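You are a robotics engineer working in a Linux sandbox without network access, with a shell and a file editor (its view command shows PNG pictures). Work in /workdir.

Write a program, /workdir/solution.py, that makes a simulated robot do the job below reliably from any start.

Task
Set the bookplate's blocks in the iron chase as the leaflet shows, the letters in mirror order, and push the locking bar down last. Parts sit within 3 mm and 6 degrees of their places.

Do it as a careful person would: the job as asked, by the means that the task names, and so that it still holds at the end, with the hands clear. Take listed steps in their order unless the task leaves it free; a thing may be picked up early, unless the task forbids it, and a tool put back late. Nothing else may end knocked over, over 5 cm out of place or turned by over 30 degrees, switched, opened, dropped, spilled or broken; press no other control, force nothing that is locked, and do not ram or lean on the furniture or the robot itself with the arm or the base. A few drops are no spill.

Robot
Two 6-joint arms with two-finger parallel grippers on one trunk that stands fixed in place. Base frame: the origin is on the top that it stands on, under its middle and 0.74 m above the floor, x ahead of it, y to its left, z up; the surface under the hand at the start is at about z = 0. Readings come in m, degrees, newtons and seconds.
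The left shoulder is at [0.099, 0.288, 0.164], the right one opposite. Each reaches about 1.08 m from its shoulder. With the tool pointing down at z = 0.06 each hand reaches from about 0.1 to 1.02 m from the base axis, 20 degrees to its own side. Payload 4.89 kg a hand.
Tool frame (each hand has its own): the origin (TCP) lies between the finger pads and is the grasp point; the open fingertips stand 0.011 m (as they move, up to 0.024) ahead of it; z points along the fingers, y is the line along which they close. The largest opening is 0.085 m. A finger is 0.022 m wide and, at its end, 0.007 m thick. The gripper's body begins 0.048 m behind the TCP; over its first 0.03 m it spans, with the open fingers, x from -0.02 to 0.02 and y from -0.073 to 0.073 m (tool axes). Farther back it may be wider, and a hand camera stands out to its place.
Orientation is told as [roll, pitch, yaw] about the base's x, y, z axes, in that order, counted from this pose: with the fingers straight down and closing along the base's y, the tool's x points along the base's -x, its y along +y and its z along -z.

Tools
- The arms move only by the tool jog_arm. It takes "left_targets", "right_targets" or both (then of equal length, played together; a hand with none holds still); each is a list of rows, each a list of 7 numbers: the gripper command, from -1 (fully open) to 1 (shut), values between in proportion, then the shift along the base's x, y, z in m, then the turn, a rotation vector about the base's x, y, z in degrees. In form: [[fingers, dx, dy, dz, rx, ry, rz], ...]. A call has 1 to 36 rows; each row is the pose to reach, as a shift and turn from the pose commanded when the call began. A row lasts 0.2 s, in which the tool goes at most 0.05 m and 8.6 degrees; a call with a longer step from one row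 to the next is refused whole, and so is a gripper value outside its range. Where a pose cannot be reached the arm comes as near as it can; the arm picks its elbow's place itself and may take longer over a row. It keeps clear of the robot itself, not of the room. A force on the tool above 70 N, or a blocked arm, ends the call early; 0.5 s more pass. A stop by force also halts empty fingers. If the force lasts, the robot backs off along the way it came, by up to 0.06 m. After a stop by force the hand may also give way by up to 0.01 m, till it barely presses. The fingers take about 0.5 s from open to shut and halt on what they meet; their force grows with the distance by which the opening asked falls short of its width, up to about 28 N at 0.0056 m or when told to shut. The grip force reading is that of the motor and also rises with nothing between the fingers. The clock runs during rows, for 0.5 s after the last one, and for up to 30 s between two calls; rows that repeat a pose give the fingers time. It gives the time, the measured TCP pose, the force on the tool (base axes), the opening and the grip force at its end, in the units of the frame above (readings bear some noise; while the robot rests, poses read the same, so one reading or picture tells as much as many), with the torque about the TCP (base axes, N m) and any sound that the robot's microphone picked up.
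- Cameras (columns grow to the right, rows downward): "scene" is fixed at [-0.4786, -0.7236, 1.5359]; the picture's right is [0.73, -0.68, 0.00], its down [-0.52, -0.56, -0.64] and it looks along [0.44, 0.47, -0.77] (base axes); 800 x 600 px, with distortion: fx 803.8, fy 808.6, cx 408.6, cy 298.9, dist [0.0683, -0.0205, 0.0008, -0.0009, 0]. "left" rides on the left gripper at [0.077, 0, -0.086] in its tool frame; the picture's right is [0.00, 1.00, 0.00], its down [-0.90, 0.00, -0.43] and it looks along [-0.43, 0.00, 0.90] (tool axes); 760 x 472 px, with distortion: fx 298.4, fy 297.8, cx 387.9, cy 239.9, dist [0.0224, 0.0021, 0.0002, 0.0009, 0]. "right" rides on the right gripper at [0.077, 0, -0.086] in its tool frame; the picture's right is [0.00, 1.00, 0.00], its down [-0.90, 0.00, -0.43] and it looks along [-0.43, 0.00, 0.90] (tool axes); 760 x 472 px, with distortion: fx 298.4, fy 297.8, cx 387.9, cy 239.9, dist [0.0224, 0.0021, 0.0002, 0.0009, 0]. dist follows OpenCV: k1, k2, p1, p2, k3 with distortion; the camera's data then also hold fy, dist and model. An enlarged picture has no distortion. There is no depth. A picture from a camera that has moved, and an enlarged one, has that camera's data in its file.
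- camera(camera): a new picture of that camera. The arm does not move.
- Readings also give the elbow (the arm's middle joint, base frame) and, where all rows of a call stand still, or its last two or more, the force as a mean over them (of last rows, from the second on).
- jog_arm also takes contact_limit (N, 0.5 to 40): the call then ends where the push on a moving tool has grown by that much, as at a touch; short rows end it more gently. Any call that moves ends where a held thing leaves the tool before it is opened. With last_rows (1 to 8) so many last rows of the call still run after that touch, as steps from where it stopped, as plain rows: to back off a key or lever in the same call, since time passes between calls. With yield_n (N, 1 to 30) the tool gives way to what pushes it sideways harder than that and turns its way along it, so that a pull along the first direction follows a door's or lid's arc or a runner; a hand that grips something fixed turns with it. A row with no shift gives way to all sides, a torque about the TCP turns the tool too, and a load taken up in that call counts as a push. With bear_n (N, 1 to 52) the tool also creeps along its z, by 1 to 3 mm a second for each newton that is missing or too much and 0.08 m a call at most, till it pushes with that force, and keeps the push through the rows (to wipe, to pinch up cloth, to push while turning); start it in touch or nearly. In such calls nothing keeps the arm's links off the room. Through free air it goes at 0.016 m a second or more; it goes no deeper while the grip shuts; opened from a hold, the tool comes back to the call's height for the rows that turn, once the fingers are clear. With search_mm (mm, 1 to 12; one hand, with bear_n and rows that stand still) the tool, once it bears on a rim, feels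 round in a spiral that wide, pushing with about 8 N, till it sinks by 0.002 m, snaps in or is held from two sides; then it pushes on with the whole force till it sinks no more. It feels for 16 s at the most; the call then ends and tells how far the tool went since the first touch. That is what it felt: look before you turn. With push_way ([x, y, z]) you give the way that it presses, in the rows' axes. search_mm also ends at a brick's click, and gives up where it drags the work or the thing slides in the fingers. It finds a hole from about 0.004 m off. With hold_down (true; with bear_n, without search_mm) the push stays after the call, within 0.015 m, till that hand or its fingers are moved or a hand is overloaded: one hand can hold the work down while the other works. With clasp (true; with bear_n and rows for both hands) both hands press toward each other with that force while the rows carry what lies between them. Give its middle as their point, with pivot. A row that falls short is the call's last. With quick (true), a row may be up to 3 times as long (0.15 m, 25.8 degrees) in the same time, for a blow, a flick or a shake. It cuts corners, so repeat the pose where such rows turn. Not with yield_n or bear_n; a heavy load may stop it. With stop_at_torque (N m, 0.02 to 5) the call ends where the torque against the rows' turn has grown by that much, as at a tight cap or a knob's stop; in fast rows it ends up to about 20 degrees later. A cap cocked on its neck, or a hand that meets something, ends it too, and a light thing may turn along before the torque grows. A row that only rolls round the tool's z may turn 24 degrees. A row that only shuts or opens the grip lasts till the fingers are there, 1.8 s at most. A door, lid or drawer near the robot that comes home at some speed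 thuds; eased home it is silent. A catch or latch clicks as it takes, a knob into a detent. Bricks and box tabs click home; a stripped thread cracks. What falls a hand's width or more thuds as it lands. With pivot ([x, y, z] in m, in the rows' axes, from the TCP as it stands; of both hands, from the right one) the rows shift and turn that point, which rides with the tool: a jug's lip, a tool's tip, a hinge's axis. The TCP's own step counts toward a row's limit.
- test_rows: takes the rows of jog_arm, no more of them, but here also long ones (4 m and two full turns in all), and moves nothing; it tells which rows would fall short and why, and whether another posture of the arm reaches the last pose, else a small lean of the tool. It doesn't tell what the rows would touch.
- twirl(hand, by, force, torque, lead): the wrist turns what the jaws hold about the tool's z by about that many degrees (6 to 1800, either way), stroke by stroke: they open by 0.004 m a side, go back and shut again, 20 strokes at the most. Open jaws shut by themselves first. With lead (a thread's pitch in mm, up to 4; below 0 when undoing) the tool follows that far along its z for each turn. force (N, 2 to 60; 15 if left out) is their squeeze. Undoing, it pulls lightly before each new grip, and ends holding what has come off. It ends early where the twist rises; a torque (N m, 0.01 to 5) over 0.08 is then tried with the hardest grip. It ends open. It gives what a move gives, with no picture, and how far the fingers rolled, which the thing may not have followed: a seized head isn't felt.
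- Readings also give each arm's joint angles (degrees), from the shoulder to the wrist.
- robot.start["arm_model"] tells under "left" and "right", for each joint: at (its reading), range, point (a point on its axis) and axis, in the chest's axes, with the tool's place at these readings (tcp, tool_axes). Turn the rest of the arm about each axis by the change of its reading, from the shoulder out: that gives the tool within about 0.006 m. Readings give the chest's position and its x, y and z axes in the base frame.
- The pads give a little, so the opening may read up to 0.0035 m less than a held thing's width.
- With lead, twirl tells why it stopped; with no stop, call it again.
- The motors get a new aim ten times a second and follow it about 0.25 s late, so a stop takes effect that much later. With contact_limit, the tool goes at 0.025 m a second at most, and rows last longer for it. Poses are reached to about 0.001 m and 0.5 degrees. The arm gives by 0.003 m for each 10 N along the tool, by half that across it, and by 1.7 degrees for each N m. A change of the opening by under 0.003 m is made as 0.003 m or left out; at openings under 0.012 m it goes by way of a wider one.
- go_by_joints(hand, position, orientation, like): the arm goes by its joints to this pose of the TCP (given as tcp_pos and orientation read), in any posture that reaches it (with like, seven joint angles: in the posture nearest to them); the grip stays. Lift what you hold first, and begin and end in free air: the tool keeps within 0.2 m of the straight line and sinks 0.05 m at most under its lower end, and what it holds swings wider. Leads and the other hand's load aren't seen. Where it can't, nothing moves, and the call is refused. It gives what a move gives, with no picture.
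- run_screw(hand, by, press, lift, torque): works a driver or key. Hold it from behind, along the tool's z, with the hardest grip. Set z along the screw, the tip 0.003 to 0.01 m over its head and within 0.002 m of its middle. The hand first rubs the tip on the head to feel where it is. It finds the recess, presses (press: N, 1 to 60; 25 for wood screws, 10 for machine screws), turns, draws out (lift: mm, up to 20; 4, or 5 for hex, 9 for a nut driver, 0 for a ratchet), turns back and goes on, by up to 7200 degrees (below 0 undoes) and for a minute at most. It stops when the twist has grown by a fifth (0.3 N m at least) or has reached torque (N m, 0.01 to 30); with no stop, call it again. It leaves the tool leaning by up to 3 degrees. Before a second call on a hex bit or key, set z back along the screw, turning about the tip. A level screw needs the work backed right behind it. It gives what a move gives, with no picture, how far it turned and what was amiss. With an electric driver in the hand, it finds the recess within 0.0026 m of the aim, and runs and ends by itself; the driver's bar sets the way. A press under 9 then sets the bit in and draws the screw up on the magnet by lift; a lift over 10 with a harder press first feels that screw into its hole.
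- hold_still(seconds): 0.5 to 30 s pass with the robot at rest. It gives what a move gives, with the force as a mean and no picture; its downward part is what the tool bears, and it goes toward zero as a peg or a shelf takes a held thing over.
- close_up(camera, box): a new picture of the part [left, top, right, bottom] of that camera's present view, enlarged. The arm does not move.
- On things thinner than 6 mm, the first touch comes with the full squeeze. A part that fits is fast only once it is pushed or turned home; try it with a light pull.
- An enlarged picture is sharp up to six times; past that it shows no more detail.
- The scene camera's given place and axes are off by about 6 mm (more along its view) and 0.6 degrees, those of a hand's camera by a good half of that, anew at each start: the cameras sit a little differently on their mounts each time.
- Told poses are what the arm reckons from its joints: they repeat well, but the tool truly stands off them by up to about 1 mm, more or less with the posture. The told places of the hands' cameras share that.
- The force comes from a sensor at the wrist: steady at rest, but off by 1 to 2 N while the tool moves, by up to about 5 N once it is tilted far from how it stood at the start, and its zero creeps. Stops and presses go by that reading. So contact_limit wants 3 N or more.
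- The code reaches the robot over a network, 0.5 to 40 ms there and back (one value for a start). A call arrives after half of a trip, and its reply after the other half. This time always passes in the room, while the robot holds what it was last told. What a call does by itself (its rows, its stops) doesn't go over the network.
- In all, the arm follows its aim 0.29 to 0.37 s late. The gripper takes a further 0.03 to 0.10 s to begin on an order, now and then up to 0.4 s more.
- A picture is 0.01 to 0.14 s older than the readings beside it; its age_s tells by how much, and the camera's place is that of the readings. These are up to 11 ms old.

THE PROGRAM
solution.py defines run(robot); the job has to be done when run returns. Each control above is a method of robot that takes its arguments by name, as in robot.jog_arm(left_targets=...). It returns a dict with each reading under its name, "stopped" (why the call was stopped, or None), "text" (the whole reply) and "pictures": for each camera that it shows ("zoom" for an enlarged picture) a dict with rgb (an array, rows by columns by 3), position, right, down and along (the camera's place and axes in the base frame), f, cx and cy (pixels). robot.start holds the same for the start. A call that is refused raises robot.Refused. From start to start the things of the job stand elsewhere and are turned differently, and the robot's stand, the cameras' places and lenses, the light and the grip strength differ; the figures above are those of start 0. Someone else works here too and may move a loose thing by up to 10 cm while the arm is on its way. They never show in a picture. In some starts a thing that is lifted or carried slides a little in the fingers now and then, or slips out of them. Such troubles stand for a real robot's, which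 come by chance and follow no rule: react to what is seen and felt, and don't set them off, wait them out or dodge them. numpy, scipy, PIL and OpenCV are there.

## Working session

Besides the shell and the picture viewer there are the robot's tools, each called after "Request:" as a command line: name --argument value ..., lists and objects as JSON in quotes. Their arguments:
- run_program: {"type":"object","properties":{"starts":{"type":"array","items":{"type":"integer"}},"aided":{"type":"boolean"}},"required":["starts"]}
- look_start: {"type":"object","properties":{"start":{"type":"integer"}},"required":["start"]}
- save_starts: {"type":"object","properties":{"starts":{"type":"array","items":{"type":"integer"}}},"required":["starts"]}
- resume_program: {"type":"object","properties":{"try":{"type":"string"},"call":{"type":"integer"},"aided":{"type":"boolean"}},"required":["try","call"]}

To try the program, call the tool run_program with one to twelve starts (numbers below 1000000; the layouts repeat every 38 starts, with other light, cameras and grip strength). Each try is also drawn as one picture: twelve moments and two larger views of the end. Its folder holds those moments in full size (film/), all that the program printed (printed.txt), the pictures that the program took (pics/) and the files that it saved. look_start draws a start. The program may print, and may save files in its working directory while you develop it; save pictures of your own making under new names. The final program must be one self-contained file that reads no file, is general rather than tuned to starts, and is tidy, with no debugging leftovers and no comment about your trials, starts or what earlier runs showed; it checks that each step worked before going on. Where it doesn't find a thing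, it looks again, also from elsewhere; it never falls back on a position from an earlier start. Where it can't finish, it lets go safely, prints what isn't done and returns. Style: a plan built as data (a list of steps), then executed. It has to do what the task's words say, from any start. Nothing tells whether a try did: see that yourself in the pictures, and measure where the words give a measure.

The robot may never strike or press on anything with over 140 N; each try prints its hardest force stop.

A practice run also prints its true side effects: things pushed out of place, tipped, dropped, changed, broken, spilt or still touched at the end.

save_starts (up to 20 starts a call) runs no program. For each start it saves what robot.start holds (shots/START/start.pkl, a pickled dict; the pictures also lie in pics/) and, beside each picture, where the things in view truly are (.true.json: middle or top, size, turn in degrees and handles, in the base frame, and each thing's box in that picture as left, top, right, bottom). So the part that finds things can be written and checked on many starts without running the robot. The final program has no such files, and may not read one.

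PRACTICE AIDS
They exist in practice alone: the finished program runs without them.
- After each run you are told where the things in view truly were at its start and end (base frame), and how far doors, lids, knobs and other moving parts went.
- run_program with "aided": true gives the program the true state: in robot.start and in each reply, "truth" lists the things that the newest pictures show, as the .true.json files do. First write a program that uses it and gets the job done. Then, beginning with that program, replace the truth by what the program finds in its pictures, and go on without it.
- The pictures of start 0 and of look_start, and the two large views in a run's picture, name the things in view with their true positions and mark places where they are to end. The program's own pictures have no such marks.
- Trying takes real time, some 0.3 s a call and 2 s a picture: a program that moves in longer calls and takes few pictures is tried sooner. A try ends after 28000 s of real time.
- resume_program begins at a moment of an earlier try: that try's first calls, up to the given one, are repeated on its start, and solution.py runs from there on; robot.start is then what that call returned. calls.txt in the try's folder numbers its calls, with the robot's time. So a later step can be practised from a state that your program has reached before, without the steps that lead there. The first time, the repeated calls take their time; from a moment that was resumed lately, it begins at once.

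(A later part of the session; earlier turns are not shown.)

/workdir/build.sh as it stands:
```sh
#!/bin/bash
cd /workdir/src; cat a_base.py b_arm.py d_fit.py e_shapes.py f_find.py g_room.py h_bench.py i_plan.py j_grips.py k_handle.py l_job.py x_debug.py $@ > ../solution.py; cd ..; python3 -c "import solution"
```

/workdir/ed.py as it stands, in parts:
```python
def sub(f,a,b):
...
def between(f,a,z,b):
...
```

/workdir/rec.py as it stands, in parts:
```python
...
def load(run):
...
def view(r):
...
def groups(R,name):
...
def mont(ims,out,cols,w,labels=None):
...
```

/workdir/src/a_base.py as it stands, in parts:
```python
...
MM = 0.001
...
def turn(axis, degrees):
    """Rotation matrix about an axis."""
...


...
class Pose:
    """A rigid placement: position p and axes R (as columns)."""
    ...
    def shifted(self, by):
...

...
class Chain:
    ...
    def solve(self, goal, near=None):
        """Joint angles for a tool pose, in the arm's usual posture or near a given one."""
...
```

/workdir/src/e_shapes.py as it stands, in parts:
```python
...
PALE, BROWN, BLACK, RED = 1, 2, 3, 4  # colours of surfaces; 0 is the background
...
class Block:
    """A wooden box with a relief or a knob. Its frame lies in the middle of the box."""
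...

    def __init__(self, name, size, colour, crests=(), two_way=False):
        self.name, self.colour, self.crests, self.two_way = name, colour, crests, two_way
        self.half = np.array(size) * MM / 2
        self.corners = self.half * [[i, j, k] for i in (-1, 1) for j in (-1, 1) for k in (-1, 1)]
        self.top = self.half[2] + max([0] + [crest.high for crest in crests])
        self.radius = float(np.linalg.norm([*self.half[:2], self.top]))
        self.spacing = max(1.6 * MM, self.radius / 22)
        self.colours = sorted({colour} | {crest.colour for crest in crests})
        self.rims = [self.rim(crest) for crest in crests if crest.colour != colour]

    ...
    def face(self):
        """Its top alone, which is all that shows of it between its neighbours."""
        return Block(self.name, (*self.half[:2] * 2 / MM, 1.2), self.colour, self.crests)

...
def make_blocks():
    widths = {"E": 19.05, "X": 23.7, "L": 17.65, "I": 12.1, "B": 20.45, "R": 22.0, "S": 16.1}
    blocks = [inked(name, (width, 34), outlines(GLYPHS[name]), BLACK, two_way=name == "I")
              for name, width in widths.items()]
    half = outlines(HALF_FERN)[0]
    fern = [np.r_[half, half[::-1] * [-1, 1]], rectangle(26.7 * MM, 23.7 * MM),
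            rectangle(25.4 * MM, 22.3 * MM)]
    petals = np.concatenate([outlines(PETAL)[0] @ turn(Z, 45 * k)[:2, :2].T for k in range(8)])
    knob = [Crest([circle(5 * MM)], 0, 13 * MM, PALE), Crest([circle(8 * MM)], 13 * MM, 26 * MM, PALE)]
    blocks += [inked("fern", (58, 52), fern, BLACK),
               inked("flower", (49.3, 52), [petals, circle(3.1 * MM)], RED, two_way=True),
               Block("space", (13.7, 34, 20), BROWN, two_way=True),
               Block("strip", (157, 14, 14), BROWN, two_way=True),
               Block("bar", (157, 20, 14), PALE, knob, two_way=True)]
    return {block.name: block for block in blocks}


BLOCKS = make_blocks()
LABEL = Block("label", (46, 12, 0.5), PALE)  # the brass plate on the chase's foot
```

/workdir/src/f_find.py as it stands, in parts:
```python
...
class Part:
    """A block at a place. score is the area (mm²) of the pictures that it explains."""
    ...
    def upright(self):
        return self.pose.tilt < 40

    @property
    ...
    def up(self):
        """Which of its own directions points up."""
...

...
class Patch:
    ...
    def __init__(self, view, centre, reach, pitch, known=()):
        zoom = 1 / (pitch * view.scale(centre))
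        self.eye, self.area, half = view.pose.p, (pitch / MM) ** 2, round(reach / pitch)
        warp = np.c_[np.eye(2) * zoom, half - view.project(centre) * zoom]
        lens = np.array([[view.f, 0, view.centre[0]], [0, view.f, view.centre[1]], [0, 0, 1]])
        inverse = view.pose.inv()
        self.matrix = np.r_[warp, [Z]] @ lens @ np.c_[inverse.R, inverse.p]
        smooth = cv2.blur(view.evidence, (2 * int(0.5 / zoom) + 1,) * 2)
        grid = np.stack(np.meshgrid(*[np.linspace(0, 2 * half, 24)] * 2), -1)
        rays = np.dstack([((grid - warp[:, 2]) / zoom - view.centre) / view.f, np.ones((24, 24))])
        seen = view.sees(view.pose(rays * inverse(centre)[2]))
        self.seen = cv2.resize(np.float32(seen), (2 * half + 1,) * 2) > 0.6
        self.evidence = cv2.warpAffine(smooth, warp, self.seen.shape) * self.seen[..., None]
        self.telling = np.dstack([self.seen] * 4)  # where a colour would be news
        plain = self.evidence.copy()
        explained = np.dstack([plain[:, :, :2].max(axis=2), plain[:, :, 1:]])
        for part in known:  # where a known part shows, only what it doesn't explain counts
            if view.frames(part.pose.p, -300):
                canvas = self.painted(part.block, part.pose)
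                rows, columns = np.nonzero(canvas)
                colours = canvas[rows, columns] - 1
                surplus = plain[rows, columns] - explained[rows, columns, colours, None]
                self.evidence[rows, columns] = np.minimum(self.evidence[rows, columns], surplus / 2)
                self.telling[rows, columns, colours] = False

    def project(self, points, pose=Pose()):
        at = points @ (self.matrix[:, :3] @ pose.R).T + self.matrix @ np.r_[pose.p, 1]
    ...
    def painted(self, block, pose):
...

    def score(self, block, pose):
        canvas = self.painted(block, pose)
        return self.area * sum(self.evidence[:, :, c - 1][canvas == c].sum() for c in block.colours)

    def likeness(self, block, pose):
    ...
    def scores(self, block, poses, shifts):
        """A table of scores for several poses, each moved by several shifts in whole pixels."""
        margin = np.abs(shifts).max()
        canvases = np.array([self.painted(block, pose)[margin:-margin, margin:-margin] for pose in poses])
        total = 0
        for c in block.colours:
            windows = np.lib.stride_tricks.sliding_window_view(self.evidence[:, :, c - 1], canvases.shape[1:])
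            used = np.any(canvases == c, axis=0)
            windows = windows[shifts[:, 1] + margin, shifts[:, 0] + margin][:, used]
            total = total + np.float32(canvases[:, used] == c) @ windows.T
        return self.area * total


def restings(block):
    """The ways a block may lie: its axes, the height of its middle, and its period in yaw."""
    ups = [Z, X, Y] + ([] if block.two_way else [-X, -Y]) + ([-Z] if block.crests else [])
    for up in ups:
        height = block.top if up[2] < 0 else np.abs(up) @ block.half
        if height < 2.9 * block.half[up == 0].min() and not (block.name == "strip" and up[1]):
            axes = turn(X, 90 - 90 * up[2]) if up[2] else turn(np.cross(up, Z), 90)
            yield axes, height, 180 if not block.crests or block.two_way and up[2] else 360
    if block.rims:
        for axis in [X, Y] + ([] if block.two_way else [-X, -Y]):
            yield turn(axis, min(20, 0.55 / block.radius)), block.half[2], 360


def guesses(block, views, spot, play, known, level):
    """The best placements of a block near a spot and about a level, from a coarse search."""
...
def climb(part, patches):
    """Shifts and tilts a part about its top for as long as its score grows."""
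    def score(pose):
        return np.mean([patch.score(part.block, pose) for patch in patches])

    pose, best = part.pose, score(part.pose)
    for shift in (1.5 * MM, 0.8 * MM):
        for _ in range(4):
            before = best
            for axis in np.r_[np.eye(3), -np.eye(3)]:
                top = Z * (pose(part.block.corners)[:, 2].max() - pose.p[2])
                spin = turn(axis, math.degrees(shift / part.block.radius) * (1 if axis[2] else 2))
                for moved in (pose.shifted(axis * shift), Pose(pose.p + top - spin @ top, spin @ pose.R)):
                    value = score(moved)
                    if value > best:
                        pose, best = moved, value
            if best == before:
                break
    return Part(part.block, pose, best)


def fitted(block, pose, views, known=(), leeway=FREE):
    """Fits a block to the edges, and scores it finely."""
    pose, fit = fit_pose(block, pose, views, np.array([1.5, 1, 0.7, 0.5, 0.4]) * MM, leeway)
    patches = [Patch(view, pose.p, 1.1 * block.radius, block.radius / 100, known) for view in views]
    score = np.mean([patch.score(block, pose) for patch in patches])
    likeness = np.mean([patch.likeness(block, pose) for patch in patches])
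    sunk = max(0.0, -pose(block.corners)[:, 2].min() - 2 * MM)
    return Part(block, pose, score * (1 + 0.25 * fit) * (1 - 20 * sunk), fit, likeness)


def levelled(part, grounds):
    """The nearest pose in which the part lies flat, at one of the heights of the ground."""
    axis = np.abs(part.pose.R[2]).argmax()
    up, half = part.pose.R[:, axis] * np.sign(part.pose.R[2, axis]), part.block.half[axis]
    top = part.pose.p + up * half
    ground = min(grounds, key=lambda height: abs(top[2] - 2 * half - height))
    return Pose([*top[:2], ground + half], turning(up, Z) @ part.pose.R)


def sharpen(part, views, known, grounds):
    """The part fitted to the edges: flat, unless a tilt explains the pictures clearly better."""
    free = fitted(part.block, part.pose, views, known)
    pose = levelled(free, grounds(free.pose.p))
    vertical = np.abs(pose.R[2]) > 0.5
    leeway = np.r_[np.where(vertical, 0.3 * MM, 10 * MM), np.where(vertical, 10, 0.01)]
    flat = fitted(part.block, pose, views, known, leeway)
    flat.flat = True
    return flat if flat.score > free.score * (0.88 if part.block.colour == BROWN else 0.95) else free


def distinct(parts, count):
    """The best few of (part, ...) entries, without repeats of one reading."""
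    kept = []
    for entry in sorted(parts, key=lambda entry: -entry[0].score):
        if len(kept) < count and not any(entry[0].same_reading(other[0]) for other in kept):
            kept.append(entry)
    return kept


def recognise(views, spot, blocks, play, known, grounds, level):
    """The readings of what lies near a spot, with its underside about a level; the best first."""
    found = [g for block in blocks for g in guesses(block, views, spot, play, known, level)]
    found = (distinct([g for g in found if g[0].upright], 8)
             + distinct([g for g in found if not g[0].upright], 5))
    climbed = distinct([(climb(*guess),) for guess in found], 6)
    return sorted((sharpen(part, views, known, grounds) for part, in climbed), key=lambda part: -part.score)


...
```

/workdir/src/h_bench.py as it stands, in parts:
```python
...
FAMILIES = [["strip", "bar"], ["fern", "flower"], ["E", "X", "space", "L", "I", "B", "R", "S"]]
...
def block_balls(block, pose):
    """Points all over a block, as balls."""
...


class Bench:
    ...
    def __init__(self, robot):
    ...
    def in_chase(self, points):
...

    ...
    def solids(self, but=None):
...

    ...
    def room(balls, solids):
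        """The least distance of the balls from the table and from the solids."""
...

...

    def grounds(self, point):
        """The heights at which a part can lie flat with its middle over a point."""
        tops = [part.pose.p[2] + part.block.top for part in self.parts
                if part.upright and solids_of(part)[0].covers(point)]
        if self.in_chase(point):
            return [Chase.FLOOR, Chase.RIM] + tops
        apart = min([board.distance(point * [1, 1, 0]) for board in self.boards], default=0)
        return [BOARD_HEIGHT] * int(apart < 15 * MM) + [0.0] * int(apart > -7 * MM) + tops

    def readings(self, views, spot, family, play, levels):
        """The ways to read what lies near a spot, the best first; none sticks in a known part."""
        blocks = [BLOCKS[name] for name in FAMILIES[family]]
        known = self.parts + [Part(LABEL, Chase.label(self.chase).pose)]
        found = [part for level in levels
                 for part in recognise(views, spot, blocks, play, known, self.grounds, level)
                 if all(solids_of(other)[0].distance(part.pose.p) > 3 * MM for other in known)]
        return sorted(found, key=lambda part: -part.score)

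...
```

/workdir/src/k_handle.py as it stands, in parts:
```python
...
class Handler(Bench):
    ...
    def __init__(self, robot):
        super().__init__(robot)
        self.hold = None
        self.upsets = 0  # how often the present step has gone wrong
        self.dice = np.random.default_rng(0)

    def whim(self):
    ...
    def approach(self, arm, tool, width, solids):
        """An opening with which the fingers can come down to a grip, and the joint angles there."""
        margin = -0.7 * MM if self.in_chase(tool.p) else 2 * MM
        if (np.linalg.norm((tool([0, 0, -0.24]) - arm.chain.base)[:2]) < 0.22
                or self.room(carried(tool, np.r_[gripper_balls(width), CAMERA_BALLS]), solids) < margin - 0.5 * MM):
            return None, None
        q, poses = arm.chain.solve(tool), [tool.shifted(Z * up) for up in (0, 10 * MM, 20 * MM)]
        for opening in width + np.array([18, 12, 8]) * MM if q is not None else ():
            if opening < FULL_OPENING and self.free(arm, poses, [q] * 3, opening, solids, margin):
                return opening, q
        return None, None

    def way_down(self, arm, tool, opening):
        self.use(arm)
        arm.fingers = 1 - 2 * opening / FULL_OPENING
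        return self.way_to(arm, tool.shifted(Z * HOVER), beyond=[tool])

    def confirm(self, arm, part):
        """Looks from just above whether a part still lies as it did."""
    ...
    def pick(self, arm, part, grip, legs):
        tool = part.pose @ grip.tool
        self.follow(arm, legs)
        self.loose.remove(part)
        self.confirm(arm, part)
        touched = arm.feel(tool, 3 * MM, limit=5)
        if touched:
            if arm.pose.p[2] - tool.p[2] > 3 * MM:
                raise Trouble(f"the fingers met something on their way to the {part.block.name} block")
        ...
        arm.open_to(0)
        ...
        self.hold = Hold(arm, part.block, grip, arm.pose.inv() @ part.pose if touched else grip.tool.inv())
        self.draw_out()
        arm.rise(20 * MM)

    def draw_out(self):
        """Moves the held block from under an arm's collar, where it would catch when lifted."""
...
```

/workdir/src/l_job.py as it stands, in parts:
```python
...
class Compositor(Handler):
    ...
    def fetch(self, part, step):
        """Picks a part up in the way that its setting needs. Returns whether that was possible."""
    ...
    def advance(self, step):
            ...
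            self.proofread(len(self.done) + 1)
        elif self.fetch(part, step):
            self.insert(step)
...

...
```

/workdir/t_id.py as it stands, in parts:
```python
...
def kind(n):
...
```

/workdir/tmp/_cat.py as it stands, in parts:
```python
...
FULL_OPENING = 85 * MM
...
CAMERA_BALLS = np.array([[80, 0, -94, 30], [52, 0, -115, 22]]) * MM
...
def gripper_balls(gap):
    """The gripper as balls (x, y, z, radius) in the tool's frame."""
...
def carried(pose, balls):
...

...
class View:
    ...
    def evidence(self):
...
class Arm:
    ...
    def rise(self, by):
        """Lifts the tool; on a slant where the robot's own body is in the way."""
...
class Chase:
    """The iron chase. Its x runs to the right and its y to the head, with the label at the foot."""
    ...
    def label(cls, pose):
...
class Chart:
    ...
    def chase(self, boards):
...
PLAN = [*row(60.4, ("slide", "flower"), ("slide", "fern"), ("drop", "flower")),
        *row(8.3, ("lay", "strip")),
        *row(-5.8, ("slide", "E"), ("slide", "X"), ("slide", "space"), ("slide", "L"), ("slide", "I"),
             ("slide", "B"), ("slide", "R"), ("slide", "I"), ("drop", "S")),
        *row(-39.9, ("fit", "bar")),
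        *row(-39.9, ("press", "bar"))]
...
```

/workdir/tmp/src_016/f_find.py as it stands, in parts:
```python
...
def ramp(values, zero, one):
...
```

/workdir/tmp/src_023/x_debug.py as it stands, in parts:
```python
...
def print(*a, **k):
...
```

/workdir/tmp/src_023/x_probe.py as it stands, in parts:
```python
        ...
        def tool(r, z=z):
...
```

```bash
cd /workdir; cp -r src tmp/src_025; ./lg 025_start19 | grep -n "SABOT\|Trying\|Stopped\|not in its" | cut -c1-150 | head -40; echo; ./lg 025_start21 | grep -n "SABOT\|Trying\|Stopped\|not in its" | cut -c1-150 | head -40
```

```text
66:Trying again: something is in the way of the E block
81: 402  656 SABOTAGE X [-55.5  35.5   0. ]
82:Trying again: sabotage
115: 556  924 SABOTAGE L [-16.4   6.6   0. ]
116:Trying again: sabotage
144:Trying again: stopped in row 4 (right hand): the held thing left the tool; the commanded pose is now the measured one
150:Trying again: the fingers met something on their way to the E block
157:Trying again: the fingers met something on their way to the E block
163:Trying again: the fingers met something on their way to the L block
169:Trying again: the fingers met something on their way to the E block
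176:Trying again: the fingers met something on their way to the E block
182:Trying again: the fingers met something on their way to the S block
186:Stopped: the attempts to slide I are used up

39: 213  326 SABOTAGE flower [-7.5 64.8  0. ]
40:Trying again: sabotage
64:Trying again: the E block no longer lies where it did
70: 366  591 SABOTAGE E [45.5 15.6  0. ]
71:Trying again: sabotage
158:Trying again: stopped in row 2 (left hand): the held thing left the tool; the commanded pose is now the measured one
173: 750 1258 SABOTAGE bar [-83.2 -34.2   0. ]
174:Trying again: sabotage
180:Trying again: the fingers missed the bar block
210:Trying again: the fingers missed the bar block
227:Trying again: the bar block no longer lies where it did
279:Trying again: the bar block is not to be found
284:Trying again: the fingers missed the bar block
302:Trying again: the fingers missed the bar block
306:Stopped: the attempts to fit bar are used up
```

```bash
cd /workdir && for s in 17 22 47 18 23 24 26 28 30 31; do echo "== $s: $(grep -h 'Trying\|Stopped\|not in its\|leant' runs/025_start$s/printed.txt | grep -v sabotage | cut -c1-90 | sed 's/Trying again: //' | tr '\n' ';')"; done
```

```text
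== 17: stopped in row 2 (left hand): the held thing left the tool; the commanded po;stopped in row 3 (left hand): the held thing left the tool; the commanded po;
== 22: stopped in row 8 (right hand): the held thing left the tool; the commanded p;The flower block is not in its place.;stopped in row 2 (right hand): the held thing left the tool; the commanded p;stopped in row 4 (left hand): the held thing left the tool; the commanded po;the fingers missed the I block;stopped in row 3 (right hand): the held thing left the tool; the commanded p;stopped in row 5 (left hand): the held thing left the tool; the commanded po;
== 47: stopped in row 19 (left hand): the held thing left the tool; the commanded p;there is no free place to lay a block on;the bar block no longer lies where it did;
== 18: the L block no longer lies where it did;
== 23: the flower block no longer lies where it did;stopped in row 3 (left hand): the held thing left the tool; the commanded po;stopped in row 2 (right hand): the held thing left the tool; the commanded p;the E block can't be gripped where it lies;the E block can't be gripped where it lies;
== 24: stopped in row 17 (right hand): the held thing left the tool; the commanded ;stopped in row 8 (left hand): the held thing left the tool; the commanded po;The bar block is not in its place.;the bar block is not to be found;
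== 26: the space block no longer lies where it did;
== 28: something is in the way of the strip block;
== 30: The E block is not in its place.;something is in the way of the E block;The strip block is not in its place.;
== 31: the space block no longer lies where it did;
```

```bash
cd /workdir && W=150 ./lg 025_start19 | sed -n 138,188p | grep -v "survey\|^ *[0-9]* *[0-9]* chase"; echo; W=150 ./lg 025_start21 | sed -n 173,306p | grep -v "survey\|nothing at\|^ *[0-9]* *[0-9]* chase"
```

```text
 670 1113   proof True L [0. 0. 0. 0.] like 0.63
 673 1118 hover I [ 0.6 -1.4 -0.3] [-0.3  0.3  0.3] fit 0.62 like 0.75/0.81
 675 1123 gripped I gap 33.8 of 34.0 [0.4 0.7 0.3]
 682 1129 in hand I [-1.6 -0.5 -4.4] [-0.  -1.   0.4] 0.81/0.63
 684 1131    reply: stopped in row 4 (right hand): the held thing left the tool; the commanded pose is now the measured one |  | {'left_tcp_pos': [-0.
Trying again: stopped in row 4 (right hand): the held thing left the tool; the commanded pose is now the measured one
 713 1177 seen E [372.4  37.2   9.1] yaw 74.4 tilt 87.4 flat 0 like 0.85 fit 0.36 score 940 [('E', 87, 919)] 4
 720 1184 restage shifts E left lean 4 [1. 0. 0.] left 0 askew False
 723 1193 hover E [0.  1.1 0.6] [ 3.3 -0.  -0. ] fit 0.20 like 0.83/0.85
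Trying again: the fingers met something on their way to the E block
 747 1233 nothing at [ 210. -215.   16.]
 763 1269 seen E [373.   37.2   8.9] yaw 122.2 tilt 85.6 flat 0 like 0.80 fit 0.33 score 850 [('S', 89, 836)] 4
 770 1276 restage shifts E left lean 4 [1. 0. 0.] left 0 askew False
 772 1280 hover E [-0.   0.3 -0.3] [-1.6 -0.4 -0.1] fit 0.29 like 0.69/0.80
Trying again: the fingers met something on their way to the E block
 806 1343 seen L [372.3  37.8   9.7] yaw -53.3 tilt 91.4 flat 0 like 0.84 fit 0.33 score 872 [('R', 90, 870)] 4
 813 1350 restage shifts L left lean 1 [1. 0. 0.] left 0 askew False
 815 1354 hover L [-0.   0.2 -0.4] [ 0.1  0.4 -0.1] fit 0.40 like 0.71/0.84
Trying again: the fingers met something on their way to the L block
 849 1419 seen E [371.9  38.2  10.1] yaw -59.9 tilt 97.5 flat 0 like 0.83 fit 0.22 score 870 [('E', 95, 842)] 4
 856 1426 restage shifts E left lean 8 [1. 0. 0.] left 0 askew False
 858 1433 hover E [-0.   0.6 -0.1] [-1.4  0.3 -0. ] fit 0.21 like 0.88/0.83
Trying again: the fingers met something on their way to the E block
 882 1474 nothing at [ 210. -215.   16.]
 898 1513 seen E [372.4  38.    9.4] yaw -53.2 tilt 92.3 flat 0 like 0.81 fit 0.40 score 871 [('L', 92, 848)] 4
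 905 1520 restage shifts E left lean 2 [1. 0. 0.] left 0 askew False
 907 1526 hover E [ 0.   1.1 -0. ] [ 2.2  0.3 -0. ] fit 0.27 like 0.86/0.81
Trying again: the fingers met something on their way to the E block
 941 1589 seen S [372.6  37.9  10.5] yaw 112.9 tilt 91.3 flat 0 like 0.84 fit 0.35 score 883 [('S', 92, 877)] 4
 948 1595 restage shifts S left lean 1 [-1. -0. -0.] left 0 askew False
 950 1602 hover S [-0.1 -1.4  0.2] [ 0.7 -0.1  0. ] fit 0.33 like 0.91/0.84
Trying again: the fingers met something on their way to the S block
 984 1669 seen S [372.5  37.7  10.4] yaw 125.1 tilt 93.6 flat 0 like 0.85 fit 0.31 score 876 [('B', 99, 875)] 4
Stopped: the attempts to slide I are used up
Not done: slide I, slide B, slide R, slide I, drop S, fit bar, press bar
 994 1689 END cpu 252 wall 2049

 750 1258 SABOTAGE bar [-83.2 -34.2   0. ]
Trying again: sabotage
 777 1310 seen bar [284.  162.4  11.1] yaw 3.3 tilt 3.1 flat 0 like 0.51 fit 0.38 score 2214 [('bar', 104, 1819)] 2
 786 1321 hover bar [ 0.8  0.5 -0.1] [-0.1 -0.2 -1.2] fit 0.19 like 0.45/0.51
 788 1326 gripped bar gap 0.0 of 16.0 [ 0.1 -0.9  0.4]
Trying again: the fingers missed the bar block
 821 1381 seen bar [285.4 163.8  12.2] yaw 2.8 tilt 2.0 flat 0 like 0.46 fit 0.17 score 1852 [('bar', 90, 1622)] 4
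 833 1394 seen bar [286.  161.8  18.1] yaw -177.6 tilt 90.0 flat 1 like 0.37 fit 0.09 score 1081 [('bar', 0, 937)] 4
 921 1535 seen bar [285.3 163.5   7.1] yaw 3.0 tilt 0.0 flat 1 like 0.44 fit 0.15 score 1786 [('bar', 90, 1487)] 4
 933 1548 seen bar [279.2 163.   15.1] yaw 2.2 tilt 0.0 flat 1 like 0.26 fit 0.15 score 823 [('bar', 90, 697)] 4
1015 1690 seen bar [285.5 162.9  11. ] yaw 2.8 tilt 4.5 flat 0 like 0.45 fit 0.22 score 1903 [('bar', 83, 1674)] 4
1022 1714 hover bar [-1.2  1.5  0. ] [0.  0.  0.3] fit 0.47 like 0.38/0.45
1024 1719 gripped bar gap 0.0 of 16.0 [-1.7 -0.7 -0.1]
Trying again: the fingers missed the bar block
1053 1757 seen bar [285.2 163.6   7. ] yaw 2.3 tilt 0.0 flat 1 like 0.45 fit 0.08 score 1743 [('bar', 92, 1586)] 4
1065 1770 seen bar [285.  162.8  14.8] yaw 2.1 tilt 0.0 flat 1 like 0.28 fit 0.07 score 905 [('bar', 90, 853)] 4
1153 1912 seen bar [284.9 163.3   7. ] yaw 2.6 tilt 0.0 flat 1 like 0.45 fit 0.22 score 1883 [('bar', 90, 1523)] 4
1156 1917 hover bar [0.2 0.3 0.1] [-0.  -0.2  1.1] fit 0.14 like 0.43/0.45
Trying again: the bar block no longer lies where it did
1189 1976 seen bar [285.4 163.5  12. ] yaw 2.9 tilt 2.5 flat 0 like 0.46 fit 0.19 score 1851 [('bar', 74, 1752)] 4
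1201 1989 seen bar [285.1 163.9  15.1] yaw 3.1 tilt 0.0 flat 1 like 0.27 fit 0.08 score 840 [('bar', 90, 655)] 4
1289 2125 seen bar [285.2 162.9  15.1] yaw 2.1 tilt 0.0 flat 1 like 0.42 fit 0.16 score 1703 [('bar', 86, 1595)] 4
1301 2138 seen bar [293.6 163.5  17.7] yaw 0.7 tilt 21.0 flat 0 like 0.22 fit 0.25 score 789 [('bar', 90, 720)] 4
1383 2274 seen bar [284.9 163.4   7.1] yaw 2.9 tilt 0.0 flat 1 like 0.46 fit 0.14 score 1874 [('bar', 90, 1674)] 4
1395 2287 seen bar [275.3 166.8  15. ] yaw -0.1 tilt 0.0 flat 1 like 0.21 fit 0.13 score 653 [('bar', 90, 609)] 4
1477 2428 seen bar [285.3 163.   14.9] yaw 2.1 tilt 0.0 flat 1 like 0.43 fit 0.14 score 1714 [('bar', 90, 1612)] 4
1489 2441 seen bar [285.3 163.6  15. ] yaw 3.4 tilt 0.0 flat 1 like 0.28 fit 0.08 score 897 [('bar', 90, 750)] 4
1571 2575 seen bar [284.9 162.   15. ] yaw 1.8 tilt 0.0 flat 1 like 0.41 fit 0.30 score 1748 [('bar', 90, 1577)] 4
Trying again: the bar block is not to be found
1597 2615 hover bar [ 0.1 -1.5  0.1] [-0.  -0.1 -0.5] fit 0.45 like 0.72/0.41
1599 2620 gripped bar gap 0.0 of 16.0 [-0.7 -0.7  0.2]
Trying again: the fingers missed the bar block
1628 2664 seen bar [285.1 163.1   7.1] yaw 3.5 tilt 0.0 flat 1 like 0.43 fit 0.12 score 1720 [('bar', 90, 1505)] 4
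1640 2676 seen bar [285.5 163.3  15. ] yaw 2.3 tilt 0.0 flat 1 like 0.26 fit 0.16 score 869 [('strip', 0, 742)] 4
1722 2808 seen bar [285.4 163.7   7. ] yaw 2.1 tilt 0.0 flat 1 like 0.51 fit 0.26 score 2176 [('bar', 90, 1914)] 2
1725 2814 hover bar [ 0.3  0.1 -0. ] [ 0.  -0.  -0.2] fit 0.12 like 0.44/0.51
1727 2819 gripped bar gap 0.0 of 16.0 [-0.5 -1.1  0.7]
Trying again: the fingers missed the bar block
1760 2878 seen bar [287.1 162.4  13.6] yaw -176.6 tilt 78.3 flat 0 like 0.45 fit 0.33 score 1868 [('bar', 2, 1405)] 4
Stopped: the attempts to fit bar are used up
```

```bash
cd /workdir && python - <<'E'
from rec import *
sel=[]
for run,pick in (('025_start19',lambda r:r['n']>680 and ('inspect' in r['stack'] or 'confirm' in r['stack'])),('025_start21',lambda r:750<r['n']<1000 and ('inspect' in r['stack'] or 'confirm' in r['stack']))):
    R=load(run); s=[r for r in R if pick(r)][:8]; sel+=s
    r=s[0]; print([ (t['name'],t['centre'],t['yaw'],t['tilt'],t['foot_top_z']) for t in r['truth'] if t['tilt']>3])
mont([view(r).rgb for r in sel],'tmp/m.png',4,400,[(r['run'][4:],r['n'],r['stack'][1]) for r in sel])
E
```

```text
[('letter i block', [0.373, 0.037, 0.012], 119.0, 90, [0.006, 0.018])]
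[('locking bar', [0.283, 0.171, 0.022], 3.0, 47, [-0.001, 0.045])]
```

View /workdir/tmp/m.png

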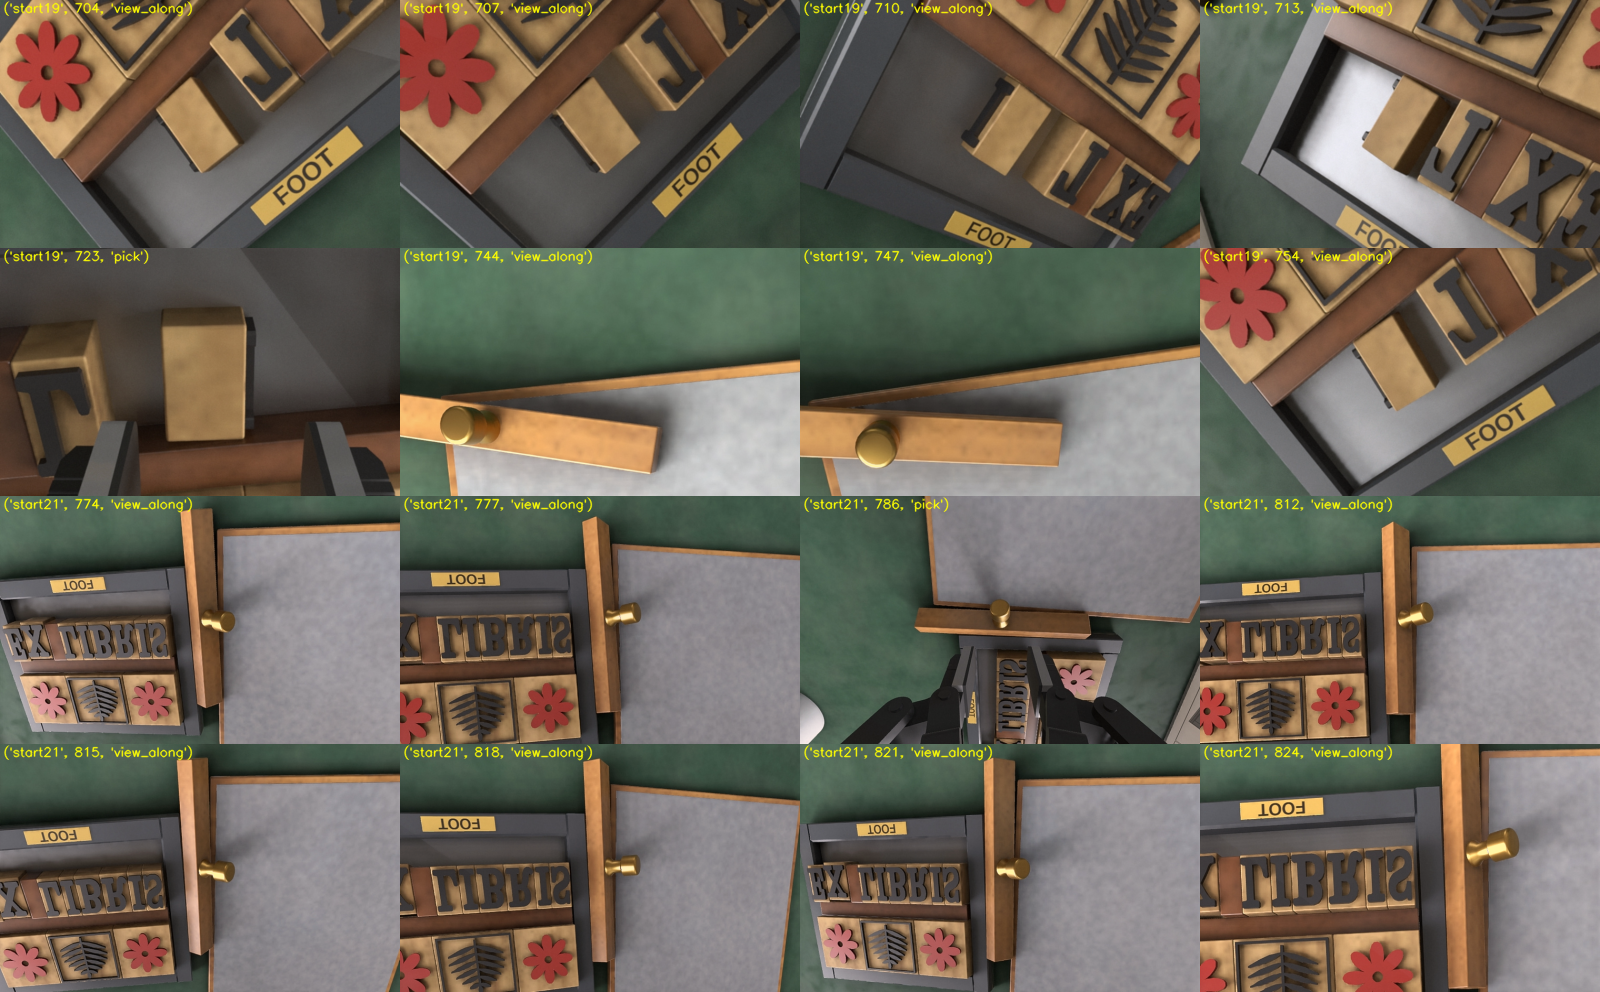

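```bash
cd /workdir && W=140 ./lg 025_start24 | grep -v "survey\|nothing at\|^ *[0-9]* *[0-9]* chase" | grep -B12 -A22 "bar block is not in its" | cut -c1-140; echo; W=140 ./lg 025_start23 | grep -B4 "can't be gripped"; echo;  for s in 18 26 31 23 21; do ./lg 025_start$s | grep -B1 -A6 "no longer lies" | grep "hover\|seen" | head -3; done
```

```text
 969 1630 in hand S [ 0.1  0.6 -0.4] [-0.  -0.9 -0.1] 0.67/0.62
 972 1638   bump [1. 0. 0.] True [ 2.4 -4.4 14.2] [ 1.4 -2.7 -0.9]
 975 1646   bump [0. 1. 0.] True [1.6 0.9 3.4] [ 2.7 -0.5 -0.8]
 977 1650   bump [-0. -0. -1.] True [1.5 0.6 0.2] [ 1.4 -1.2 -0.2]
 985 1657   proof True S [1. 0. 0. 0.] like 0.47
 988 1662 hover bar [ 0.8  0.2 -0.4] [ 0.2  0.1 -0.9] fit 1.00 like 0.21/0.82
 990 1667 gripped bar gap 15.6 of 16.0 [ 1.4 -1.1 -0.6]
 997 1674 in hand bar [ 0.4  1.1 -1.3] [ 0.4 -0.  -1. ] 0.97/0.05
1000 1681   beside False [-3.6  0.4 14.8] [ 1.3 -0.4 -1.7]
1002 1688   bump [1. 0. 0.] True [ 0.8  0.8 10.7] [ 1.1 -1.9 -1.4]
1004 1692   levelled True [-0.1  1.2  7.6] tilt 0.4 [ 1.8 -0.5 -0.3]
1005 1695   down True [-0.2  1.2  7.6] [ 1.1 -0.4 -0.5]
The bar block is not in its place.
1045 1755 seen strip [426.4  39.8  12.9] yaw 103.2 tilt 0.0 flat 1 like 0.77 fit 0.22 score 2490 [('bar', 76, -318)] 2
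1071 1806 seen strip [427.8  41.   24. ] yaw 103.4 tilt 0.0 flat 1 like 0.80 fit 0.22 score 2320 [('bar', 86, -231)] 2
1097 1860 seen strip [427.6  41.3  13. ] yaw 101.8 tilt 0.0 flat 1 like 0.85 fit 0.07 score 2301 [('bar', 88, -275)] 2
1123 1909 seen strip [425.7  43.1  13. ] yaw 103.2 tilt 0.0 flat 1 like 0.79 fit 0.21 score 2495 [('bar', 76, -334)] 2
Trying again: the bar block is not to be found
1146 1945   proof True bar [-0.  1.  0. -1.] like 0.65
1150 1954   knob at [ 0.5 -0.3  6.3]
1154 1962   pressed 50 tip z 45.3 [427.2  42.   69.2] [-10.  -10.6  50. ]
1155 1965   lifted [-0.8 -0.2 19.3]
1155 1965   proud -0.6999999999999923
All blocks are set and the bar is locked.
1165 1981 END cpu 243 wall 2397
............................................................................................................................................

 671 1127   bump [0. 1. 0.] True [2.4 1.  3.5] [1.2 0.9 0. ]
 673 1130   bump [-0. -0. -1.] True [2.1 0.9 1.1] [0.6 0.1 0.9]
 681 1136 chase [-0.   0.   0.5] 0.04 fit 0.92
 681 1136   proof True R [1. 1. 0. 0.] like 0.68
Trying again: the E block can't be gripped where it lies
 698 1165 survey chase 0.51 [257.5 -42.5   0. ] 177 2 boards 1 cloths
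 704 1172 chase [-2.3 -1.2 -0.6] -0.65 fit 0.82
 716 1187 seen E [ 312.  -191.     9.6] yaw -23.8 tilt 85.7 flat 0 like 0.82 fit 0.40 score 901 [('I', 90, 901)] 4
Trying again: the E block can't be gripped where it lies

 440  725 hover L [-0.4 -1.  -0. ] [-0.  -0.   0.2] fit 0.02 like -0.94/0.86
 467  780 seen L [170.3 406.9  10.9] yaw -174.1 tilt 0.0 flat 1 like 0.75 fit 0.64 score 749 [('I', 22, 575)] 2
 485  826 hover L [ 0.7 -0.4 -0.2] [-0.   0.4 -0.4] fit 0.73 like 0.87/0.75
 503  863 hover space [0. 0. 0.] [-0.  0. -0.] fit 0.00 like -1.00/0.77
 529  898 hover space [-0.2  0.1 -1. ] [-0.6  1.6  1.3] fit 0.89 like 0.75/0.66
 371  583 hover space [0. 0. 0.] [0. 0. 0.] fit 0.00 like -1.00/0.63
 400  630 seen space [ 49.5 205.9   9.7] yaw 85.9 tilt 0.0 flat 1 like 0.65 fit 0.55 score 533 [('space', 100, 318)] 4
 414  664 hover space [-0.5 -0.5 -0.8] [0.3 1.1 0.1] fit 0.84 like 0.80/0.65
 214  330 hover flower [ 0.6  0.3 -0. ] [0.1 0.1 1.1] fit 0.02 like -0.82/0.87
 241  380 seen flower [ 324.1 -238.1   18. ] yaw 62.5 tilt 0.0 flat 1 like 0.86 fit 0.56 score 2969 [('flower', 0, 2651)] 2
 250  388 hover flower [-0.9 -0.6 -1.3] [ 0.3 -0.2 -0.2] fit 0.67 like 0.88/0.86
 322  515 hover E [0. 0. 0.] [0. 0. 0.] fit 0.00 like -0.61/0.79
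 349  568 seen E [321.7 326.4  18.6] yaw 126.4 tilt 0.0 flat 1 like 0.78 fit 0.71 score 810 [('B', 0, 553)] 2
 358  578 hover E [ 0.3 -0.2 -0.7] [-0.4  0.6  0.1] fit 0.75 like 0.86/0.78
```

```bash
cd /workdir && for b in strip space bar; do echo -n "$b proofs: "; cat runs/01[89]*/printed.txt runs/02*/printed.txt | grep "proof True $b" | awk '{print $NF}' | sort -n | head -6 | tr '\n' ' '; echo; done
python - <<'E'
from ed import *
# shape alone tells the bar from the strip
sub('e_shapes.py','''    def __init__(self, name, size, colour, crests=(), two_way=False):
        self.name, self.colour, self.crests, self.two_way = name, colour, crests, two_way
''','''    def __init__(self, name, size, colour, crests=(), two_way=False, any_wood=False):
        self.name, self.colour, self.crests = name, colour, crests
        self.two_way = two_way    # it is the same after half a turn
        self.any_wood = any_wood  # it is told by its shape, whatever shade its wood has
''')
sub('e_shapes.py','''        return Block(self.name, (*self.half[:2] * 2 / MM, 1.2), self.colour, self.crests)''',
'''        return Block(self.name, (*self.half[:2] * 2 / MM, 1.2), self.colour, self.crests,
                     any_wood=self.any_wood and self.colour == PALE)''')
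sub('e_shapes.py','Block("strip", (157, 14, 14), BROWN, two_way=True)','Block("strip", (157, 14, 14), BROWN, two_way=True, any_wood=True)')
sub('e_shapes.py','Block("bar", (157, 20, 14), PALE, knob, two_way=True)','Block("bar", (157, 20, 14), PALE, knob, two_way=True, any_wood=True)')
sub('f_find.py','''    def score(self, block, pose):
        canvas = self.painted(block, pose)
        return self.area * sum(self.evidence[:, :, c - 1][canvas == c].sum() for c in block.colours)
''','''    def layer(self, block, colour):
        """The evidence for one of a block's colours."""
        return self.wood if block.any_wood else self.evidence[:, :, colour - 1]

    def score(self, block, pose):
        canvas = self.painted(block, pose)
        return self.area * sum(self.layer(block, c)[canvas == c].sum() for c in block.colours)
''')
sub('f_find.py','sliding_window_view(self.evidence[:, :, c - 1], canvases.shape[1:])','sliding_window_view(self.layer(block, c), canvases.shape[1:])')
sub('f_find.py','''                self.telling[rows, columns, colours] = False
''','''                self.telling[rows, columns, colours] = False
        self.wood = self.evidence[:, :, :2].max(axis=2)
''')
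# wedged poses
sub('f_find.py','''        return self.pose.tilt < 40
''','''        return self.up[2] > 0
''')
sub('f_find.py','''            yield turn(axis, min(20, 0.55 / block.radius)), block.half[2], 360
''','''            yield turn(axis, min(20, 0.55 / block.radius)), block.half[2], 360
    elif block.crests:
        yield turn(X, 45), block.half[1], 360
''')
between('f_find.py','    pose, best = part.pose, score(part.pose)','            if best == before:','''    pose, best = part.pose, score(part.pose)
    extent = np.r_[part.block.half[:2], part.block.top]
    for shift in (1.5 * MM, 0.8 * MM):
        for _ in range(4):
            before = best
            for own in np.r_[np.eye(3), -np.eye(3)]:
                axis, lever = pose.R @ own, np.linalg.norm(extent[own == 0])
                top = Z * (pose(part.block.corners)[:, 2].max() - pose.p[2])
                spin = turn(axis, math.degrees(shift / lever) * (2 - abs(axis[2])))
                for moved in (pose.shifted(axis * shift), Pose(pose.p + top - spin @ top, spin @ pose.R)):
                    value = score(moved)
                    if value > best:
                        pose, best = moved, value
''')
sub('f_find.py','''    sunk = max(0.0, -pose(block.corners)[:, 2].min() - 2 * MM)
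    return Part(block, pose, score * (1 + 0.25 * fit) * (1 - 20 * sunk), fit, likeness)''','''    return Part(block, pose, score * (1 + 0.25 * fit), fit, likeness)''')
between('f_find.py','def sharpen(','def distinct','''def sharpen(part, views, known, ground):
    """The part fitted to the edges: flat, unless a tilt explains the pictures clearly better."""
    free = fitted(part.block, part.pose, views, known)
    pose = levelled(free, ground.levels(free.pose.p))
    vertical = np.abs(pose.R[2]) > 0.5
    leeway = np.r_[np.where(vertical, 0.3 * MM, 10 * MM), np.where(vertical, 10, 0.01)]
    flat = fitted(part.block, pose, views, known, leeway)
    flat.flat = True
    for reading in (free, flat):
        reading.score *= 1 - ramp(ground.sinking(reading), 2 * MM, 30 * MM)
    return flat if flat.score > free.score * (0.88 if part.block.colour == BROWN else 0.95) else free


''')
sub('f_find.py','def recognise(views, spot, blocks, play, known, grounds, level):','def recognise(views, spot, blocks, play, known, ground, level):')
sub('f_find.py','sharpen(part, views, known, grounds) for','sharpen(part, views, known, ground) for')
sub('f_find.py','''def levelled(part, grounds):''','''def levelled(part, levels):''')
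sub('f_find.py','''    ground = min(grounds, key=lambda height: abs(top[2] - 2 * half - height))
    return Pose([*top[:2], ground + half],''','''    level = min(levels, key=lambda height: abs(top[2] - 2 * half - height))
    return Pose([*top[:2], level + half],''')
sub('h_bench.py','    def grounds(self, point):','    def levels(self, point):')
between('h_bench.py','    def readings(self, views, spot, family, play, levels):','                 if all(solids_of','''    def sinking(self, part):
        """How deep a reading of a part sticks in the table, a board or the chase."""
        return -self.room(block_balls(part.block, part.pose), self.boards + Chase.solids(self.chase))

    def readings(self, views, spot, family, play, levels):
        """The ways to read what lies near a spot, the best first; none sticks in a known part."""
        wanted = {step.block.name for step in PLAN[len(self.done):]}
        blocks = [BLOCKS[name] for name in FAMILIES[family] if name in wanted]
        known = self.parts + [Part(LABEL, Chase.label(self.chase).pose)]
        found = [part for level in levels for part in recognise(views, spot, blocks, play, known, self, level)
''')
# openings
between('k_handle.py','        margin = -0.7 * MM if self.in_chase','    def way_down','''        fits = [(18, 2), (12, 2), (8, 2)] + [(8, 0.7), (5, 0.7), (8, -0.7), (5, -0.7)] * int(self.in_chase(tool.p))
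        shut = carried(tool, np.r_[gripper_balls(width), CAMERA_BALLS])
        if (np.linalg.norm((tool([0, 0, -0.24]) - arm.chain.base)[:2]) < 0.22
                or self.room(shut, solids) < (fits[-1][1] - 0.5) * MM):
            return None, None
        q, poses = arm.chain.solve(tool), [tool.shifted(Z * up) for up in (0, 10 * MM, 20 * MM)]
        for slack, margin in np.array(fits) * MM if q is not None else ():
            if width + slack < FULL_OPENING and self.free(arm, poses, [q] * 3, width + slack, solids, margin):
                return width + slack, q
        return None, None

''')
sub('k_handle.py','''        self.upsets = 0  # how often the present step has gone wrong
''','''        self.upsets = 0   # how often the present step has gone wrong
        self.fumbles = 0  # how many grips in a row have failed
''')
sub('k_handle.py','''        self.confirm(arm, part)
        touched =''','''        self.confirm(arm, part)
        self.fumbles += 1
        touched =''')
sub('k_handle.py','''        self.draw_out()
        arm.rise(20 * MM)
''','''        self.fumbles = 0
        self.draw_out()
        arm.rise(20 * MM)
''')
sub('l_job.py','        elif self.fetch(part, step):','        elif self.fumbles % 3 < 2 and self.fetch(part, step):')
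E
grep -n "grounds" src/*.py t_*.py | head; cat > t_one.py <<'E'
"re-read given inspect groups: RUN:n ..."
from t_st import *
if __name__=='__main__':
    jobs=[]
    for a in sys.argv[1:]:
        run,lo,hi=a.split(':'); R=load(run)
        jobs+=[(run,gi) for gi,g in enumerate(groups(R,'inspect')) if int(lo)<=g[0]['n']<=int(hi) and any(kind(t['name']) and np.linalg.norm((np.array(t['centre'])-g[0]['target'])[:2])<0.04 for t in g[0]['truth'])][:6]
    ims=[];lab=[]
    for show,text,im in Pool(2).imap(one,jobs,1):
        print(text,flush=True)
        if im: ims+=im; lab+=[text[:14]]*len(im)
    if ims: mont(ims[:24],'tmp/m.png',4,400,lab)
E
time python t_one.py 025_start19:690:990 025_start21:760:1060 025_start24:1010:1130 025_start23:640:730
```

```text
strip proofs: 0.64 0.66 0.68 0.69 0.72 0.72 
space proofs: 0.80 0.83 0.84 0.85 0.86 0.86 
bar proofs: 0.59 0.62 0.64 0.64 0.65 0.72 
t_rec2.py:21:        rs=recognise(vs[:2],r['target'],bl,play,parts(r),B.grounds(r['target']))
t_rec2.py:22:        if len(vs)>2: rs=recognise(vs,rs[0].pose.p,bl,8*MM,parts(r),B.grounds(r['target']))
start19 704   nv 4 truth [('I', 90, 12, 5)] -> I tilt 90 z 12 err 0.8 like 0.91 fit 0.34 score 877 cpu 9
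start19 754   nv 4 truth [('I', 90, 12, 6)] -> I tilt 90 z 12 err 0.9 like 0.87 fit 0.36 score 824 cpu 9
start19 797   nv 4 truth [('I', 90, 12, 4)] -> I tilt 90 z 12 err 0.7 like 0.89 fit 0.27 score 838 cpu 5
start19 840   nv 4 truth [('I', 90, 12, 6)] -> I tilt 90 z 13 err 1.0 like 0.89 fit 0.34 score 853 cpu 9
start19 889   nv 4 truth [('I', 90, 12, 6)] -> I tilt 90 z 12 err 0.8 like 0.89 fit 0.38 score 832 cpu 5
start19 932   nv 4 truth [('I', 90, 12, 3)] -> I tilt 90 z 12 err 0.7 like 0.90 fit 0.35 score 867 cpu 9
start21 774   nv 2 truth [('bar', 47, 22, 11)] -> bar tilt 47 z 22 err 1.1 like 0.67 fit 0.44 score 3210 cpu 4
start21 812   nv 4 truth [('bar', 50, 21, 7)] -> bar tilt 50 z 22 err 0.9 like 0.68 fit 0.44 score 3263 cpu 7
start21 824 S nv 2 truth [] -> bar tilt 44 z 39 err 99.0 like 0.57 fit 0.34 score 2063 cpu 3
start21 830   nv 2 truth [('bar', 50, 21, 14)] -> bar tilt 41 z 19 err 3.1 like 0.63 fit 0.49 score 2203 cpu 4
start21 836 S nv 2 truth [] -> none
start21 842 S nv 2 truth [] -> none
start24 1042   nv 2 truth [('bar', 1, 33, 4)] -> bar tilt 10 z 34 err 2.6 like 0.86 fit 0.67 score 3218 cpu 4
start24 1068   nv 2 truth [('bar', 1, 33, 6)] -> bar tilt 0 z 33 err 0.6 like 0.89 fit 0.36 score 3117 cpu 4
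start24 1094   nv 2 truth [('bar', 1, 33, 1)] -> bar tilt 1 z 33 err 0.7 like 0.93 fit 0.40 score 3311 cpu 4
start24 1120   nv 2 truth [('bar', 1, 33, 4)] -> bar tilt 10 z 35 err 2.8 like 0.84 fit 0.61 score 3137 cpu 4
start23 707   nv 4 truth [('I', 90, 14, 1)] -> I tilt 90 z 14 err 0.6 like 0.89 fit 0.55 score 897 cpu 3
real	0m47.629s
user	1m31.967s
sys	0m1.113s
```

```bash
cd /workdir; time timeout 570 python t_id.py 'runs/025_start2[1-8]' 'runs/019_start4[679]' 'runs/019_start54' 2>&1 | tail -22 | cut -c1-170
```

```text
025_start26 !! R tilt 90 -> B tilt 90 dyaw 106.4 err 0.2 dz -0.6 like 0.90 fit 0.38 nv 4 | [('B', 90, np.float64(0.99))]
019_start47    strip tilt 0 -> strip tilt 0 dyaw -1.2 err 1.4 dz -0.2 like 0.73 fit 0.29 nv 2 | [('bar', 90, np.float64(0.67))]
019_start54 !! X tilt 90 -> R tilt 94 dyaw -7.1 err 0.6 dz 1.8 like 0.90 fit 0.60 nv 4 | [('E', 91, np.float64(0.96))]
130 ok 128 like 0.791 fit 0.672 margin 0.746 err 0.66 cpu 5.6
real	6m11.087s
user	12m1.683s
sys	0m6.944s
```

```bash
cd /workdir && (timeout 560 python t_mock.py 1 $(seq 0 18) > tmp/mockA.txt 2>&1 &) ; timeout 560 python t_mock.py 1 $(seq 19 37) > tmp/mockB.txt 2>&1; sleep 30; grep -h "Trying\|Error\|Stopped" tmp/mockA.txt tmp/mockB.txt | sort | uniq -c; grep -h '^[0-9]' tmp/mockA.txt tmp/mockB.txt | awk '{printf "%s:%s ", $1, $2}'
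```

```text
      6 Trying again: the chase is not to be seen
0:15/14 1:15/14 2:15/14 3:15/14 4:11/13 5:15/14 6:15/14 7:15/14 8:15/13 9:15/13 10:15/14 11:15/14 12:15/14 13:15/14 14:15/14 15:11/13 16:15/13 19:15/13 20:15/14 21:11/12 22:11/13 23:15/14 24:15/13 25:15/13 26:15/14 27:15/14 28:11/12 29:15/13 30:15/14 31:15/14 32:15/14 33:15/13 34:15/14 35:15/13 36:15/12 37:11/13 
```

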